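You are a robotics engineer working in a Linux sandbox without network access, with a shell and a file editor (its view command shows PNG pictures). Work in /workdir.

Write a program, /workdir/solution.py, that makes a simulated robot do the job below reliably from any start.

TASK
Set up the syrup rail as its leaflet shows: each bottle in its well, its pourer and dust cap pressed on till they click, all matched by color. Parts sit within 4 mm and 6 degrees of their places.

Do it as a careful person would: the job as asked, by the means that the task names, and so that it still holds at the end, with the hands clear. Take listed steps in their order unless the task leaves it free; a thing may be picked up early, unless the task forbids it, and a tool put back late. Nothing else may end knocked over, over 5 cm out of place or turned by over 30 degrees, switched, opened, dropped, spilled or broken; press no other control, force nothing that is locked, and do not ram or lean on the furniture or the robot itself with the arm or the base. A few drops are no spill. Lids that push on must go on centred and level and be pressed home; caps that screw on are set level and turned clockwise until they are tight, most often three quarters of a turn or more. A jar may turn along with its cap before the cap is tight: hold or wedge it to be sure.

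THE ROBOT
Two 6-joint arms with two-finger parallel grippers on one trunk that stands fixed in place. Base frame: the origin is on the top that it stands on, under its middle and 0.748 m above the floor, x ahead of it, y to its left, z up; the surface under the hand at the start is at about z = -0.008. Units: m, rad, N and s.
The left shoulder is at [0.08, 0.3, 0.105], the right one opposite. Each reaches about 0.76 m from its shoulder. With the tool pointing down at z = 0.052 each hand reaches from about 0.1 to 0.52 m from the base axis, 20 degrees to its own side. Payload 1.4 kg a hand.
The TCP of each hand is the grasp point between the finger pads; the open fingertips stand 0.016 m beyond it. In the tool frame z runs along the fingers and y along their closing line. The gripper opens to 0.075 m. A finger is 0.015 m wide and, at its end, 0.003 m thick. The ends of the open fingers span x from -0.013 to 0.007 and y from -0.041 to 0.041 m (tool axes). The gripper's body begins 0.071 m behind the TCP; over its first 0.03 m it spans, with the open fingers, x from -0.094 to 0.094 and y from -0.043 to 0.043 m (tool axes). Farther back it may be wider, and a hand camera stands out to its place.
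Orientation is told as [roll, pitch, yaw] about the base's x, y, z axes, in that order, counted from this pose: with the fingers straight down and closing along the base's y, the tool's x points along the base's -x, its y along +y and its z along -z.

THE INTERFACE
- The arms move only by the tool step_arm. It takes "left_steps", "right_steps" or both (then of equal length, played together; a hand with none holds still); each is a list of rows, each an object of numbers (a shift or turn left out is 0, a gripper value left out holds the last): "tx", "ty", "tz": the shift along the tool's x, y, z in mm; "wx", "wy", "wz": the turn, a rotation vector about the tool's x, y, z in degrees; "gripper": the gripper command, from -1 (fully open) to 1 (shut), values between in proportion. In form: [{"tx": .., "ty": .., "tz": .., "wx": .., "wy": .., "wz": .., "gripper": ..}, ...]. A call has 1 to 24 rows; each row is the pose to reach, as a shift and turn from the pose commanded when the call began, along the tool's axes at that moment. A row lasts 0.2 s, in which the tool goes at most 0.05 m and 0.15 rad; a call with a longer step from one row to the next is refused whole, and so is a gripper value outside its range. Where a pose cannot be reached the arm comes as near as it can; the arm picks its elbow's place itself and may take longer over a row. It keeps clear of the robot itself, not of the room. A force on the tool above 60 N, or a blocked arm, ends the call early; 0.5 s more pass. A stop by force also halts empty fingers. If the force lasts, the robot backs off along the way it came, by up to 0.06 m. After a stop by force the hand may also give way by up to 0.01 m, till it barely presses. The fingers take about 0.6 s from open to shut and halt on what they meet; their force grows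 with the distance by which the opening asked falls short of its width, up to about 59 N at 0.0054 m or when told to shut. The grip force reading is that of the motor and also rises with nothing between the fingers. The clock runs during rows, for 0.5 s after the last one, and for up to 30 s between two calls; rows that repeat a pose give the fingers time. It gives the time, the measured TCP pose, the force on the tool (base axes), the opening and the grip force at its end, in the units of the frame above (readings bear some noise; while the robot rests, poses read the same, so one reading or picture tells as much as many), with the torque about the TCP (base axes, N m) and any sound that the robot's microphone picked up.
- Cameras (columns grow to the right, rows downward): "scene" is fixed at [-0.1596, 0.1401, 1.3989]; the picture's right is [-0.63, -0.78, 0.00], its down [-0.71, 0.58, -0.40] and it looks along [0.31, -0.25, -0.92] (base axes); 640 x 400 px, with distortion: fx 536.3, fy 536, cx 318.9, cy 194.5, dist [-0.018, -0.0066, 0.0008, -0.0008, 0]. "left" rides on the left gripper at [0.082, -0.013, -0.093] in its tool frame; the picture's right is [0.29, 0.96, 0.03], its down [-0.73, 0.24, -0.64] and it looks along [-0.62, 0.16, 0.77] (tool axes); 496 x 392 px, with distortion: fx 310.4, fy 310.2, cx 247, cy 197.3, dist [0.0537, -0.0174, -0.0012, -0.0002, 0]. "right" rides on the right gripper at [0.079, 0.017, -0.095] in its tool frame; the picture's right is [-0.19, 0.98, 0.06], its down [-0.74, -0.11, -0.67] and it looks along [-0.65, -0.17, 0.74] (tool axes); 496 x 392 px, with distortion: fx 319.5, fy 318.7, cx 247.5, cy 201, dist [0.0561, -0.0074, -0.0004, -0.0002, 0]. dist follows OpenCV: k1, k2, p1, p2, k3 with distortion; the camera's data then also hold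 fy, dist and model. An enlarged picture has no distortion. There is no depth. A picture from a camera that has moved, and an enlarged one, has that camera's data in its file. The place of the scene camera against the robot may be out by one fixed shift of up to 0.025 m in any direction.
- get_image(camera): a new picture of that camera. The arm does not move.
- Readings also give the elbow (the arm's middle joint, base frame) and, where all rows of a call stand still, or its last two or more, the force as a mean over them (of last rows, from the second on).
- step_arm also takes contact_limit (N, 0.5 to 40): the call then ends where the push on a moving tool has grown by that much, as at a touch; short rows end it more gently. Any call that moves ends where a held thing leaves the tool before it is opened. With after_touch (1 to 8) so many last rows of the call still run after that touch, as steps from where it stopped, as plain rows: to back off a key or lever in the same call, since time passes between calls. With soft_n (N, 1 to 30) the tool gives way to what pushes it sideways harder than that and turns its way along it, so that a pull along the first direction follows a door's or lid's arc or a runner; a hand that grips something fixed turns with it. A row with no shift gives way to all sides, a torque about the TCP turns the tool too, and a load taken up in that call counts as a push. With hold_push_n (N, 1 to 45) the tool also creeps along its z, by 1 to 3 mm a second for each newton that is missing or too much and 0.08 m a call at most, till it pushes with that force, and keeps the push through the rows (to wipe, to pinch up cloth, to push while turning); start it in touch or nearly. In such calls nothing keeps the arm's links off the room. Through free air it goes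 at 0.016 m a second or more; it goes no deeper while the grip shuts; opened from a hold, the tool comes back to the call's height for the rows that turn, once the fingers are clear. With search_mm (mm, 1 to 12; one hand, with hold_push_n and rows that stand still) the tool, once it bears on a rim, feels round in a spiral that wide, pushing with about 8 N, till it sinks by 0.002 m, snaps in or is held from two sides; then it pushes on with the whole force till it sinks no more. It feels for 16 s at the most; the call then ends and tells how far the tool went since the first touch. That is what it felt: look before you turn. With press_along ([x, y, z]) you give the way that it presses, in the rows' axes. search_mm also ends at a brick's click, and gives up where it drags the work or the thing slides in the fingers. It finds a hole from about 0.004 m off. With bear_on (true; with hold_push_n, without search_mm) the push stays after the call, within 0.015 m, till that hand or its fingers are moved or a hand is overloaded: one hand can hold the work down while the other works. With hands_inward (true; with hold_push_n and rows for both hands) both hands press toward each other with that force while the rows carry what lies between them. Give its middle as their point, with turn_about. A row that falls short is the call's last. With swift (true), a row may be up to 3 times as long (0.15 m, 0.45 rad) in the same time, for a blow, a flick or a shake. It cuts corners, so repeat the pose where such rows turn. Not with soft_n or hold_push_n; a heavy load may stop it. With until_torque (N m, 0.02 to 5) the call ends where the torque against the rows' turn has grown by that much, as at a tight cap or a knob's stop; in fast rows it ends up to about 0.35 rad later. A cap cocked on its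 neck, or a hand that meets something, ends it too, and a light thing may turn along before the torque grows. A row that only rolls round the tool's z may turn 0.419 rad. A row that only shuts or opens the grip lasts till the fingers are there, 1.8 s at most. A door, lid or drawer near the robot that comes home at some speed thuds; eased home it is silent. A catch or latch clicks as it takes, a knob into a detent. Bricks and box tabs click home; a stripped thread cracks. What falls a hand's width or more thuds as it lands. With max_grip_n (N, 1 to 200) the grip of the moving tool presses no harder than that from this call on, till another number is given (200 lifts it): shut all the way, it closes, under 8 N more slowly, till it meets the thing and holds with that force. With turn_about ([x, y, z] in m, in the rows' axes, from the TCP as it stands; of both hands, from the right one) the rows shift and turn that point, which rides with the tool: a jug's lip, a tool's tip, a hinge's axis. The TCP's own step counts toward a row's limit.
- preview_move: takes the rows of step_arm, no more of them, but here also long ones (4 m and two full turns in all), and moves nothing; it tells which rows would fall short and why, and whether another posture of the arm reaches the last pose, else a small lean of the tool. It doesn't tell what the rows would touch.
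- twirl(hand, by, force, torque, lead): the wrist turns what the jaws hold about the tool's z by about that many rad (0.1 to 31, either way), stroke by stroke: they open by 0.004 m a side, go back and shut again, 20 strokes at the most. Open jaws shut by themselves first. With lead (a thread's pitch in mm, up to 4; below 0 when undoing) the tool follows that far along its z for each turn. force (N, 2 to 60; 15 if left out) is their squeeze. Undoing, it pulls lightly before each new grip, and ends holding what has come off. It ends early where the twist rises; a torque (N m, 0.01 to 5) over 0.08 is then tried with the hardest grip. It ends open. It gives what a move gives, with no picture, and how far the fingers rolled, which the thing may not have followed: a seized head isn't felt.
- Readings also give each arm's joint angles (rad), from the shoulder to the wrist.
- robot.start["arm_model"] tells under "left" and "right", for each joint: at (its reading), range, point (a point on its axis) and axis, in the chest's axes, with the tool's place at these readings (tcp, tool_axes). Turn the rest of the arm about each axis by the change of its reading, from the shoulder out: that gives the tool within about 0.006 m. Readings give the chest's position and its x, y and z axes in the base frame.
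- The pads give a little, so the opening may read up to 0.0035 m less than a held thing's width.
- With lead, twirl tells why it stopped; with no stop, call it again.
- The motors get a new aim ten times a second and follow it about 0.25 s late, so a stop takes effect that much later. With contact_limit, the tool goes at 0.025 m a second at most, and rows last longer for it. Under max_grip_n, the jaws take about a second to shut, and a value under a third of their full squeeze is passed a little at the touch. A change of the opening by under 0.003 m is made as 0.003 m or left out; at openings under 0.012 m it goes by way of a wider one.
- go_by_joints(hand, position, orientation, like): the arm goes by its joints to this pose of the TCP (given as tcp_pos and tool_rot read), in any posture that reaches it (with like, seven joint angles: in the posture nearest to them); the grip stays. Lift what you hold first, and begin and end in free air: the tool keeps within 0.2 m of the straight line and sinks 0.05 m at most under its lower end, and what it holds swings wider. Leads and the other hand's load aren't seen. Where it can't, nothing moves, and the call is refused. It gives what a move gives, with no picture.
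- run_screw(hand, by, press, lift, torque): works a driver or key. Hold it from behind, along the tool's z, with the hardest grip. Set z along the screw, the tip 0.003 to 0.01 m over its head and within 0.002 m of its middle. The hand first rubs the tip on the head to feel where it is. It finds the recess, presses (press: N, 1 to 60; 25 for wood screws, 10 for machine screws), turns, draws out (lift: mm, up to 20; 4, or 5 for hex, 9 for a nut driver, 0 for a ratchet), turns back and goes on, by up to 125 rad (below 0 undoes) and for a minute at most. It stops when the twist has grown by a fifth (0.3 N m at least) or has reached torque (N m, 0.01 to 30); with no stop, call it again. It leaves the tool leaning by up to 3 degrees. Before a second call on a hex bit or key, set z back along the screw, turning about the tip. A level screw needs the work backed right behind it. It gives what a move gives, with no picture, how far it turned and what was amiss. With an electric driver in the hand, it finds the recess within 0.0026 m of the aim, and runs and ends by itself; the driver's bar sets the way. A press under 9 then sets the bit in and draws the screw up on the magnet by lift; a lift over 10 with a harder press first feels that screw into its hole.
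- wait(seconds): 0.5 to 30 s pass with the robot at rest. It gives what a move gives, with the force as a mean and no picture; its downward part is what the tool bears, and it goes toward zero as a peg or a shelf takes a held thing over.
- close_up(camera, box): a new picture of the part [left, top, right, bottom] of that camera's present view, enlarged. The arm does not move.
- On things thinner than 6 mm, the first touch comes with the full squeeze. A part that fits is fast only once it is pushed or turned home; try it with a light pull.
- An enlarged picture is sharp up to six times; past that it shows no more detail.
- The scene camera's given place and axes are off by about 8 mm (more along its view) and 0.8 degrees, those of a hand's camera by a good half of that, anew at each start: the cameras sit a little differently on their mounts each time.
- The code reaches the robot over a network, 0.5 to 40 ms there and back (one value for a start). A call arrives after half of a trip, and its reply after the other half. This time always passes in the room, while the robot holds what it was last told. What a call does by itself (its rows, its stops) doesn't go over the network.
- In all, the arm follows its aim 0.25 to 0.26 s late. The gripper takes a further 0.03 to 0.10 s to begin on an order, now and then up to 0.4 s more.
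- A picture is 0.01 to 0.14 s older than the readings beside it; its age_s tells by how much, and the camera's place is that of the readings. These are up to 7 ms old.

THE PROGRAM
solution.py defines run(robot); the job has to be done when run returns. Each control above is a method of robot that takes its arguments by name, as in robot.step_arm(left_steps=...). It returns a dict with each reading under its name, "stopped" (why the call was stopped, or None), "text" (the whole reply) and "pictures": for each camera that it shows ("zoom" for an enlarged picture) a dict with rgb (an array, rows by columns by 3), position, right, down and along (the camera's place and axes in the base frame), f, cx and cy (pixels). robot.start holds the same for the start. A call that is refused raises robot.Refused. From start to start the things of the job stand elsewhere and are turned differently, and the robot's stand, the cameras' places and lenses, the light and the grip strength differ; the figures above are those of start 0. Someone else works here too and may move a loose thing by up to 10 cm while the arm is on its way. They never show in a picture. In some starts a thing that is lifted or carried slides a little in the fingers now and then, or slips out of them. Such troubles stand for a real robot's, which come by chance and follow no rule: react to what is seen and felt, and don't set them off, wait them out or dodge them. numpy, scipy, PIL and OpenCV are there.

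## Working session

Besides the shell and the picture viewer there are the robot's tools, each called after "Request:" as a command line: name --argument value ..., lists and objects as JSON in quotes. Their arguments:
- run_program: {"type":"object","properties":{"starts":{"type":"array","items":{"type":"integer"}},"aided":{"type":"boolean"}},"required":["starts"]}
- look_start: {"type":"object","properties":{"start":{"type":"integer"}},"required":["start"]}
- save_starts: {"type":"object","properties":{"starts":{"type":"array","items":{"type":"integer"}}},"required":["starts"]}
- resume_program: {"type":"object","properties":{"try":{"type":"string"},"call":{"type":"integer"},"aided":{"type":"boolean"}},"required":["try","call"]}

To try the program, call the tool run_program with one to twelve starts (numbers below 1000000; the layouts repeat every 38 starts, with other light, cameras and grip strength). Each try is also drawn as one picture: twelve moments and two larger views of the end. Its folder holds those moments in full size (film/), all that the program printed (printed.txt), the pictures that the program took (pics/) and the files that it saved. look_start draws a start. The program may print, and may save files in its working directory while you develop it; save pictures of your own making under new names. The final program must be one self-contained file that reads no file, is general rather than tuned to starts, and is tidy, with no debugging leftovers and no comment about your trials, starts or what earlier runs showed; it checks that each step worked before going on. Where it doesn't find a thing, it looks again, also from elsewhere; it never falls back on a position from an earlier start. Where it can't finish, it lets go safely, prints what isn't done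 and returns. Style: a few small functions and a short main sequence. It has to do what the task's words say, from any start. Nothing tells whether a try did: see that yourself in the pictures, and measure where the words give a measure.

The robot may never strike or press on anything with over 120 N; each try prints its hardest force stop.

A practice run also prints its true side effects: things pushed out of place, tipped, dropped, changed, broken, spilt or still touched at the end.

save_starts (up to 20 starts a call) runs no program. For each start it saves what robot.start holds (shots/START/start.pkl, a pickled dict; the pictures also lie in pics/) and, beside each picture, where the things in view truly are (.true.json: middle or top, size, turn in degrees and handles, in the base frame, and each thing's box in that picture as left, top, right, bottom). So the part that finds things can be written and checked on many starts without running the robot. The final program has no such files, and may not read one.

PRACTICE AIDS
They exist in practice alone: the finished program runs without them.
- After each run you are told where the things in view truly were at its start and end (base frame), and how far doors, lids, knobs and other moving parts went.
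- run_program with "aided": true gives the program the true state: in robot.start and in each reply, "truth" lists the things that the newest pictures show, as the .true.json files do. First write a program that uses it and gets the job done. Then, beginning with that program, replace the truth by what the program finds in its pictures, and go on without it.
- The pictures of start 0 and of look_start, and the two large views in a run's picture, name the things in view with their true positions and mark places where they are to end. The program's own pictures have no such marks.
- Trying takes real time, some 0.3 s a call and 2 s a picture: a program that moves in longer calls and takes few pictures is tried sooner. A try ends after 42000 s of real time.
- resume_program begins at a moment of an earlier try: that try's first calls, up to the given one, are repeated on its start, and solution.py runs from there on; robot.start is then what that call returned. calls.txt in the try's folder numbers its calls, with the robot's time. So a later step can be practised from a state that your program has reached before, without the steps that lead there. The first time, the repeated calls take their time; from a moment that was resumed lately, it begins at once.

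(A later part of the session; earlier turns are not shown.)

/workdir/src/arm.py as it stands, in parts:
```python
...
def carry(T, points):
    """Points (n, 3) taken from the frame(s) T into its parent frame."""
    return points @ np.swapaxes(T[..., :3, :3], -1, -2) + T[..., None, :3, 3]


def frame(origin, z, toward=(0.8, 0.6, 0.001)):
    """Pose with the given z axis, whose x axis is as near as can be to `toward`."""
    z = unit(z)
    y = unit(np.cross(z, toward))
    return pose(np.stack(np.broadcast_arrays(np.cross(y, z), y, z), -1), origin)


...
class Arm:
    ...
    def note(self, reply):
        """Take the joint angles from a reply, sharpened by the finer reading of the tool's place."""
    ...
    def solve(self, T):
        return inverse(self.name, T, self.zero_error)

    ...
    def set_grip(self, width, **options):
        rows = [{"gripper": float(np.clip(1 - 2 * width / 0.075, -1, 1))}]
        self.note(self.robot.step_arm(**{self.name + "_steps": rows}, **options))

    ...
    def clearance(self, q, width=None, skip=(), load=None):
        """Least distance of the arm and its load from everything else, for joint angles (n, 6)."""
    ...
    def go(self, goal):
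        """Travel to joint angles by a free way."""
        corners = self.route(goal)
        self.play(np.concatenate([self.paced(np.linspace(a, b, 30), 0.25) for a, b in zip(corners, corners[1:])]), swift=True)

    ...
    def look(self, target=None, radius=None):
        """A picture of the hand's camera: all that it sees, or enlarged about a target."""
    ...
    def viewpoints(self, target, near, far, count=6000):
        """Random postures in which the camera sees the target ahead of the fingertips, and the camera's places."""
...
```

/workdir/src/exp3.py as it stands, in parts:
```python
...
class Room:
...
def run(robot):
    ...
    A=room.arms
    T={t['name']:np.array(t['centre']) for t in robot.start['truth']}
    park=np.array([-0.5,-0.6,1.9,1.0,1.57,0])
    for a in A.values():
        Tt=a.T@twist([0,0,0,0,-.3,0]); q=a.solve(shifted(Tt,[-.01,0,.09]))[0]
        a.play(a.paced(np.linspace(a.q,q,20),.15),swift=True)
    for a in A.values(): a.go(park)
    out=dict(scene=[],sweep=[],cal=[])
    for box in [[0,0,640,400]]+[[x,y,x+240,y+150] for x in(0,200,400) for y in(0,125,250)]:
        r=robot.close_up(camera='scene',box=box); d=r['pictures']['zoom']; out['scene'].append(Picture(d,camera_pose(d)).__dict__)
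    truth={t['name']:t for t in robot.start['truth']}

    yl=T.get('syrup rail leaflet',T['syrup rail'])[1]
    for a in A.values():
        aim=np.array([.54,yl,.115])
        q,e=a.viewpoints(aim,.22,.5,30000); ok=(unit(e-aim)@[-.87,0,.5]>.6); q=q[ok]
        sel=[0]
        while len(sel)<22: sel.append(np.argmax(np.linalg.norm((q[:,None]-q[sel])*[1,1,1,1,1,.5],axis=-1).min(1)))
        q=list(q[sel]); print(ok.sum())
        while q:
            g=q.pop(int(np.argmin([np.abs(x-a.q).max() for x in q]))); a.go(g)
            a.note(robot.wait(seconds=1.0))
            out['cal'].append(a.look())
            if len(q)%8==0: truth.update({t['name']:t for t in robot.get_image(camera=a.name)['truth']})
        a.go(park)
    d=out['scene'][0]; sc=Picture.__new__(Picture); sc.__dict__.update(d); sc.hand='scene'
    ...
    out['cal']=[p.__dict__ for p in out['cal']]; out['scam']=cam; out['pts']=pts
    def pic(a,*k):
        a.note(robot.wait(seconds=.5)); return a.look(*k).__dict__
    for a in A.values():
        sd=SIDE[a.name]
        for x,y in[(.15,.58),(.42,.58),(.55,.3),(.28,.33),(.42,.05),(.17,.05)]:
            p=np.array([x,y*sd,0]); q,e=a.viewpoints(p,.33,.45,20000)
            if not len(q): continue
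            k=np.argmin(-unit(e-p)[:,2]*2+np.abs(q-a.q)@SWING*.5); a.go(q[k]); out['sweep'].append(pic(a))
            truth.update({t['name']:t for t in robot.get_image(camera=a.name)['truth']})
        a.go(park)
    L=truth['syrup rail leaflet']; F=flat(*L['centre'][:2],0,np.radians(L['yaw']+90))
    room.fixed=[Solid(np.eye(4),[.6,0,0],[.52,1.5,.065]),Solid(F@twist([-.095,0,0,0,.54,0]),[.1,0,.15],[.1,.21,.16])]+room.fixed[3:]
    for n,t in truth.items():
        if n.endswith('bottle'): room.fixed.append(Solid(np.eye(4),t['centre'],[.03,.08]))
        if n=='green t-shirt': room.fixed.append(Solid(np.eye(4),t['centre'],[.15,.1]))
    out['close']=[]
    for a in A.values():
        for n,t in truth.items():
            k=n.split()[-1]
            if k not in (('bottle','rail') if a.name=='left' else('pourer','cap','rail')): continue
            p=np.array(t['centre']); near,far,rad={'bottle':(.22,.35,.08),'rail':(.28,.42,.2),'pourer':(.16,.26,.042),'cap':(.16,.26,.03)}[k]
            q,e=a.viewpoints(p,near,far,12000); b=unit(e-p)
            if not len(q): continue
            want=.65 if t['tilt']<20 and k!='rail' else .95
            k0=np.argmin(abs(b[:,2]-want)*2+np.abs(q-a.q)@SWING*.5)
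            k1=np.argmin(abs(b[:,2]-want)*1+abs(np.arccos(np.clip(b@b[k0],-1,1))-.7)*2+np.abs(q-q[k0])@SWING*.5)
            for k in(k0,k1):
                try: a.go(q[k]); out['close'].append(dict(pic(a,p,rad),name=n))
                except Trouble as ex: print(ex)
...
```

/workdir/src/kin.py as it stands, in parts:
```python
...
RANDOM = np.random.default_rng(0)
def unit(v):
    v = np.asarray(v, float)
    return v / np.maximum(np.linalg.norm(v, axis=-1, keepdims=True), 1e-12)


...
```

View /workdir/tmp/a.png

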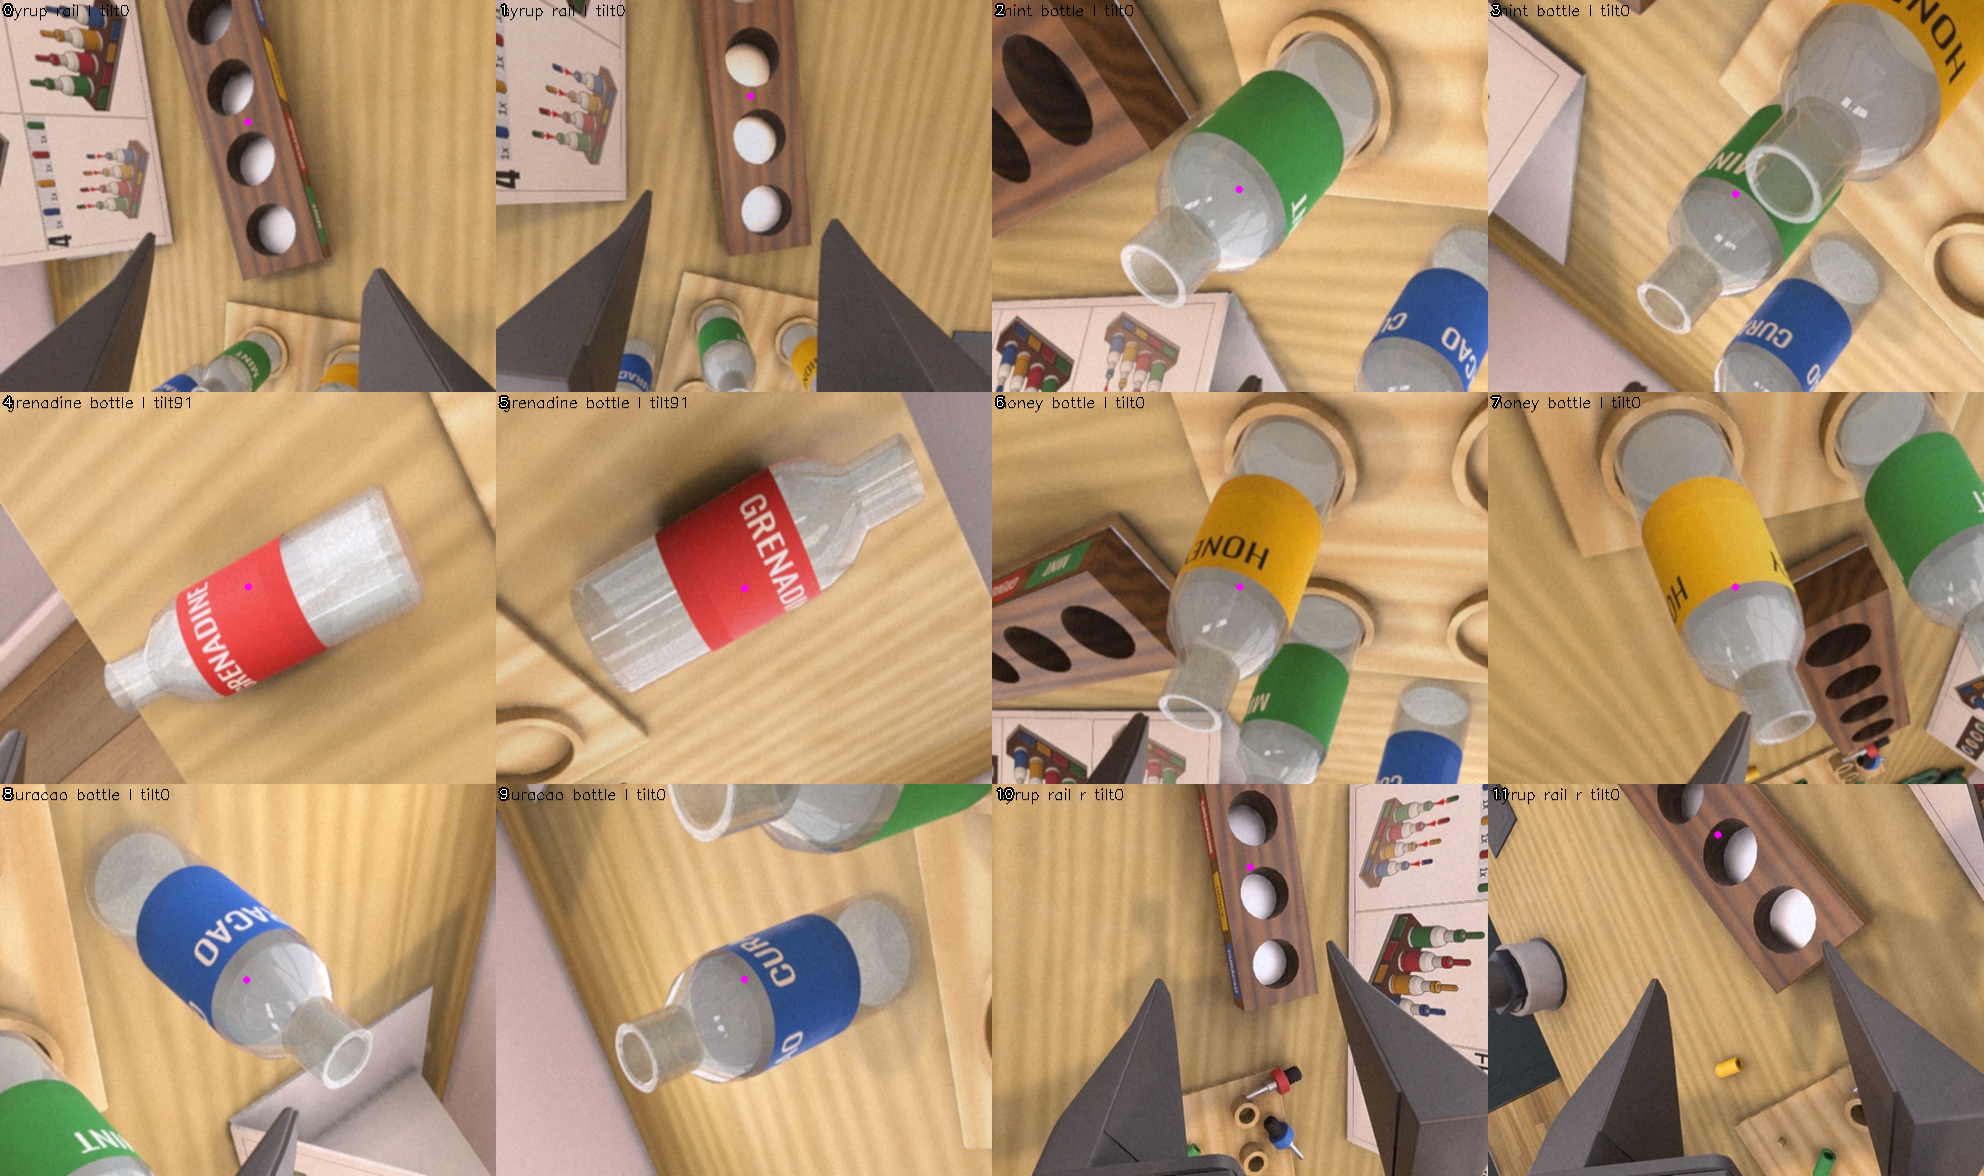

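View /workdir/tmp/b.png

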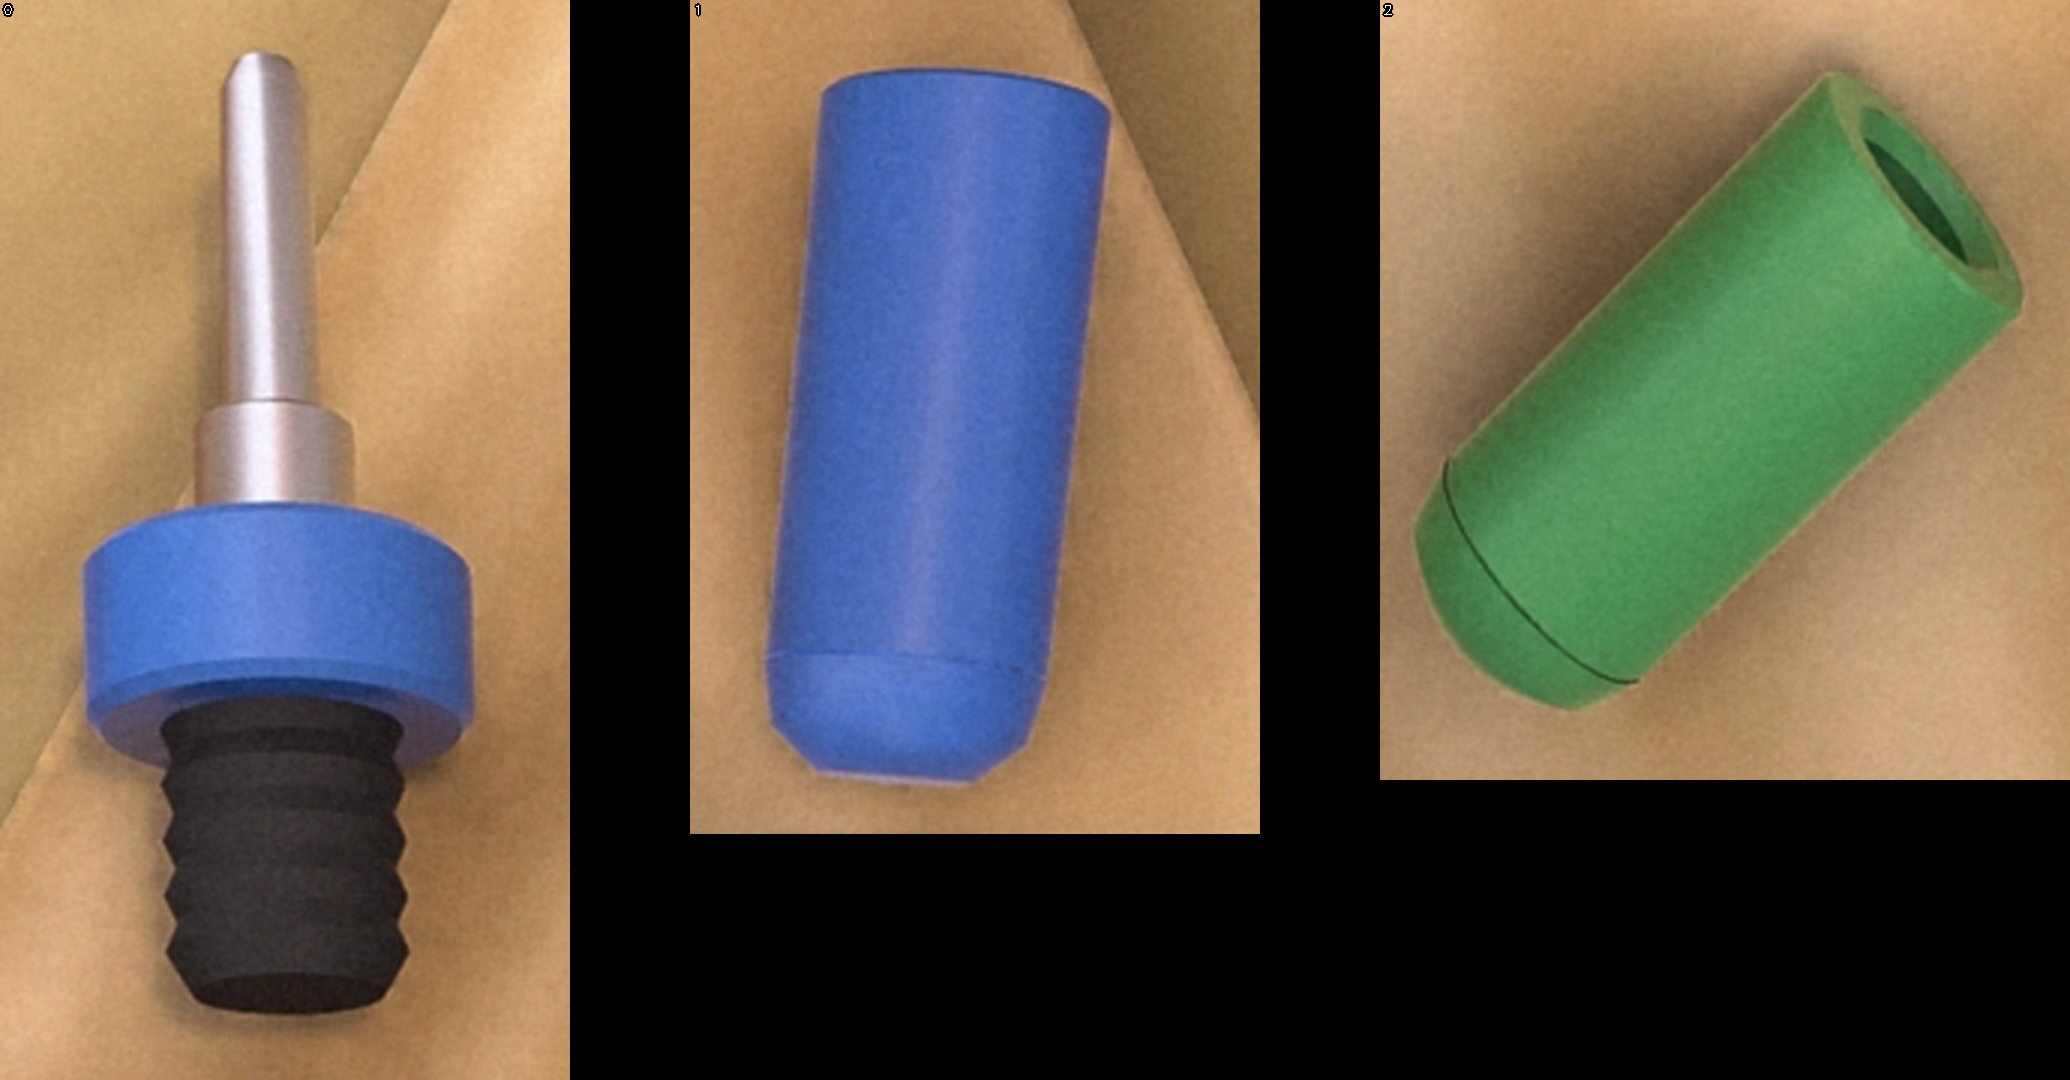

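```bash
cd /workdir && python3 - <<'E'
s=open('src/exp3.py').read()
i=s.index("    def pic(a,*k):")
s=s[:i].replace("len(sel)<22","len(sel)<14").replace("for box in [[0,0,640,400]]+[[x,y,x+240,y+150] for x in(0,200,400) for y in(0,125,250)]:","for box in [[0,0,640,400]]:")+'''    def pic(a,*k):
        a.note(robot.wait(seconds=1)); return a.look(*k).__dict__
    R,L=A['right'],A['left']; out['close']=[]
    for w in (.075,.048,.028,.0144,0):
        R.set_grip(w); out['close'].append(dict(pic(R),name='own',tool=R.T,w=R.width))
    R.set_grip(.04)
    for d in ([1,0,0],[0,1,0],[0,-1,0],[-1,0,0],[0,0,1],[.5,.7,.5]):
        d=unit(d); best=None
        for _ in range(30):
            p=RANDOM.uniform([.15,-.15,.3],[.35,.05,.5]); q,e=L.viewpoints(p,.25,.35,3000)
            for ql,ee in list(zip(q,e))[:12]:
                T=frame(p,np.tile(ee-p,(40,1)),RANDOM.normal(size=(40,3)))@np.linalg.inv(frame([0,0,-.05],d))
                qr,m=R.solve(T)
                for x in qr[m>.15][:2]:
                    keep=R.reading; R.reading=x-R.zero_error; c=L.clearance(ql[None])[0]; R.reading=keep
                    if c>.03 and R.clearance(x[None])[0]>.03: best=(ql,x,p)
            if best: break
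        if not best: print('none',d); continue
        try:
            R.go(best[1]); L.go(best[0]); R.note(robot.wait(seconds=1))
            out['close'].append(dict(pic(L,best[2],.15),name='other',tool=R.T,w=R.width))
            out['close'].append(dict(pic(L,carry(R.T,np.array([[0,0,-.02]]))[0],.06),name='other',tool=R.T,w=R.width))
            L.go(park)
        except Trouble as ex: print(ex)
    out.update(truth=truth,start=robot.start,mount={h:a.told_mount for h,a in A.items()},arms={h:dict(mount=a.mount,zero_error=a.zero_error,give=a.give) for h,a in A.items()})
    pickle.dump(out,open('log.pkl','wb'))
    print(time.time()-t0,time.process_time(),' '*3000)
'''
open('src/exp6.py','w').write(s)
E
cat src/kin.py src/arm.py src/calib.py src/exp6.py > solution.py
```

```text
(no output)
```

Request:
run_program --starts '[17]' --aided true

```text
start 17: the program ran to its end; ended at 206 s after 161 calls; force stops 0; side effects: none; picture: runs/012_start17/film.png
truly, at the start (base frame, m): syrup rail middle [0.331, -0.167, 0.019], turned -91.0 degrees; mint bottle middle [0.438, -0.092, 0.018], turned -177.0 degrees; grenadine bottle middle [0.179, 0.168, 0.018], turned -82.0 degrees; honey bottle middle [0.307, 0.042, 0.068], turned -84.0 degrees; curacao bottle middle [0.533, 0.155, 0.02], turned -89.0 degrees; green pourer middle [0.407, -0.575, 0.011], turned 122.0 degrees; green dust cap middle [0.218, -0.603, 0.012], turned -3.0 degrees; red pourer middle [0.392, -0.402, 0.011], turned -43.0 degrees; red dust cap middle [0.208, -0.45, 0.012], turned 29.0 degrees; yellow pourer middle [0.4, -0.652, 0.011], turned 173.0 degrees; yellow dust cap middle [0.215, -0.402, 0.012], turned 24.0 degrees; blue pourer middle [0.452, -0.465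, 0.014], turned 168.0 degrees; blue dust cap middle [0.224, -0.558, 0.012], turned 53.0 degrees; pourer board middle [0.287, -0.509, 0.011], turned -90.0 degrees; syrup bottle board middle [0.353, 0.089, 0.005], turned -90.0 degrees; folded green t-shirt middle [0.088, -0.837, 0.007]
truly, at the end (base frame, m): syrup rail middle [0.331, -0.167, 0.019], turned -91.0 degrees; mint bottle middle [0.438, -0.092, 0.018], turned -177.0 degrees; grenadine bottle middle [0.179, 0.168, 0.018], turned -82.0 degrees; honey bottle middle [0.307, 0.042, 0.068], turned -84.0 degrees; curacao bottle middle [0.533, 0.155, 0.02], turned -89.0 degrees; green pourer middle [0.407, -0.575, 0.011], turned 122.0 degrees; green dust cap middle [0.218, -0.603, 0.012], turned -3.0 degrees; red pourer middle [0.392, -0.402, 0.011], turned -43.0 degrees; red dust cap middle [0.208, -0.45, 0.012], turned 29.0 degrees; yellow dust cap middle [0.215, -0.402, 0.012], turned 24.0 degrees; blue pourer middle [0.452, -0.465, 0.014], turned 168.0 degrees; blue dust cap middle [0.224, -0.558, 0.012], turned 53.0 degrees; syrup bottle board middle [0.353, 0.089, 0.005], turned -90.0 degrees
```

```bash
cd /workdir && wc -l src/*.py tmp/*.py && cat src/kin.py
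```

```text
  285 src/arm.py
  134 src/calib.py
   27 src/exp0.py
   54 src/exp1.py
   45 src/exp2.py
   73 src/exp3.py
   38 src/exp4.py
   42 src/exp5.py
   67 src/exp6.py
   86 src/kin.py
   18 tmp/c1.py
   16 tmp/c10.py
   19 tmp/c11.py
   15 tmp/c12.py
    7 tmp/c13.py
   10 tmp/c14.py
   16 tmp/c15.py
   37 tmp/c16.py
   22 tmp/c17.py
   62 tmp/c18.py
    6 tmp/c19.py
   58 tmp/c2.py
   15 tmp/c20.py
   18 tmp/c21.py
   18 tmp/c22.py
   11 tmp/c3.py
   12 tmp/c4.py
   21 tmp/c5.py
   17 tmp/c6.py
   60 tmp/c7.py
    8 tmp/c8.py
    8 tmp/c9.py
   31 tmp/cal1.py
   21 tmp/cal2.py
   25 tmp/cal3.py
   24 tmp/common.py
   10 tmp/kp.py
   15 tmp/mont.py
   32 tmp/t2.py
   16 tmp/t3.py
   12 tmp/tr.py
   11 tmp/v1.py
    6 tmp/v2.py
 1528 total
import itertools

import cv2
import numpy as np
from scipy.sparse.csgraph import dijkstra
from scipy.spatial.transform import Rotation as Rot

UP = np.array([0.0, 0.0, 1.0])
SIDE = {"left": 1.0, "right": -1.0}
DOWN_POSE = np.diag([-1.0, 1.0, -1.0])
UPPER, FORE, FORE_BEND, WRIST = 0.264, 0.25224, 0.24017, 0.074
TCP_OFFSET = np.array([0.0440, 0.0, 0.1662])
Q_LOW = np.array([-2.583, -1.535, 0.035, -1.535, 0.035, -2.059])
Q_HIGH = np.array([3.019, 2.059, 3.054, 1.535, 3.106, 2.059])
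SWING = np.array([0.5, 0.5, 0.4, 0.25, 0.18, 0.14])
RANDOM = np.random.default_rng(0)


def unit(v):
    v = np.asarray(v, float)
    return v / np.maximum(np.linalg.norm(v, axis=-1, keepdims=True), 1e-12)


def pose(R, p):
    T = np.zeros(np.broadcast_shapes(np.shape(R)[:-2], np.shape(p)[:-1]) + (4, 4))
    T[..., :3, :3], T[..., :3, 3], T[..., 3, 3] = R, p, 1.0
    return T


def chain(hand, q):
    """Tool pose, joint points and joint axes for (batches of) six joint angles."""
    q = np.asarray(q, float)
    side = SIDE[hand]
    a = [q[..., i, None] for i in range(6)]
    out = np.cos(a[0]) * [1, 0, 0] - side * np.sin(a[0]) * [0, 1, 0]
    normal = np.cross(UP, out)
    lean = lambda t: np.sin(t) * out + np.cos(t) * UP
    base = np.array([0.06, 0.3 * side, 0.105]) + 0 * out
    shoulder = base + 0.02 * out
    elbow = shoulder + UPPER * lean(a[1])
    wrist = elbow + FORE * lean(a[1] + a[2] - FORE_BEND)
    link = lean(a[1] + a[2] + a[3])
    centre = wrist + WRIST * link
    x0 = np.cross(normal, link)
    z = np.sin(a[4]) * link - side * np.cos(a[4]) * normal
    x = np.cos(a[5]) * x0 - side * np.sin(a[5]) * np.cross(z, x0)
    R = np.stack([x, np.cross(z, x), z], -1)
    points = np.stack([base, shoulder, elbow, wrist, centre, centre], -2)
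    axes = np.stack([-side * UP + 0 * out, normal, normal, normal, -side * x0, -side * z], -2)
    return pose(R, centre + R @ TCP_OFFSET), points, axes


def inverse(hand, T, zero_error=0.0):
    """Joint angles for (batches of) tool poses, and their margin to the limits (below 0: out of reach)."""
    side = SIDE[hand]
    x, z = T[..., :3, 0], T[..., :3, 2]
    centre = T[..., :3, 3] - T[..., :3, :3] @ TCP_OFFSET - [0.06, 0.3 * side, 0.105]
    out = unit(centre * [1, 1, 0])
    normal = np.cross(UP, out)
    dot = lambda u, v: (u * v).sum(-1)
    link = unit(z - dot(z, normal)[..., None] * normal)
    wrist = centre - WRIST * link - 0.02 * out
    far = np.linalg.norm(wrist, axis=-1)
    bend = np.arccos(np.clip((far ** 2 - UPPER ** 2 - FORE ** 2) / (2 * UPPER * FORE), -1, 1))
    q2 = np.arctan2(dot(wrist, out), wrist[..., 2]) - np.arctan2(FORE * np.sin(bend), UPPER + FORE * np.cos(bend))
    q3 = bend + FORE_BEND
    q4 = (np.arctan2(dot(link, out), link[..., 2]) - q2 - q3 + np.pi) % (2 * np.pi) - np.pi
    x0 = np.cross(normal, link)
    q = np.stack([-side * np.arctan2(out[..., 1], out[..., 0]), q2, q3, q4,
                  np.arccos(np.clip(-side * dot(z, normal), -1, 1)),
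                  np.arctan2(-side * dot(x, np.cross(z, x0)), dot(x, x0))], -1)
    return q, np.minimum(np.minimum(q - zero_error - Q_LOW, Q_HIGH - q + zero_error).min(-1), 0.5 * (bend - 0.2))


def jacobian(hand, q, point=None):
    """How a point that rides with the tool (the TCP unless given) moves with each joint."""
    T, points, axes = chain(hand, q)
    return np.cross(axes, (T[:3, 3] if point is None else point) - points).T


def read_pose(r, hand):
    return pose(Rot.from_euler("xyz", r[hand + "_tool_rot"]).as_matrix() @ DOWN_POSE, r[hand + "_tcp_pos"])


def read_joints(r, hand):
    return np.delete(np.array(r[hand + "_joint angles"], float), 2)
```

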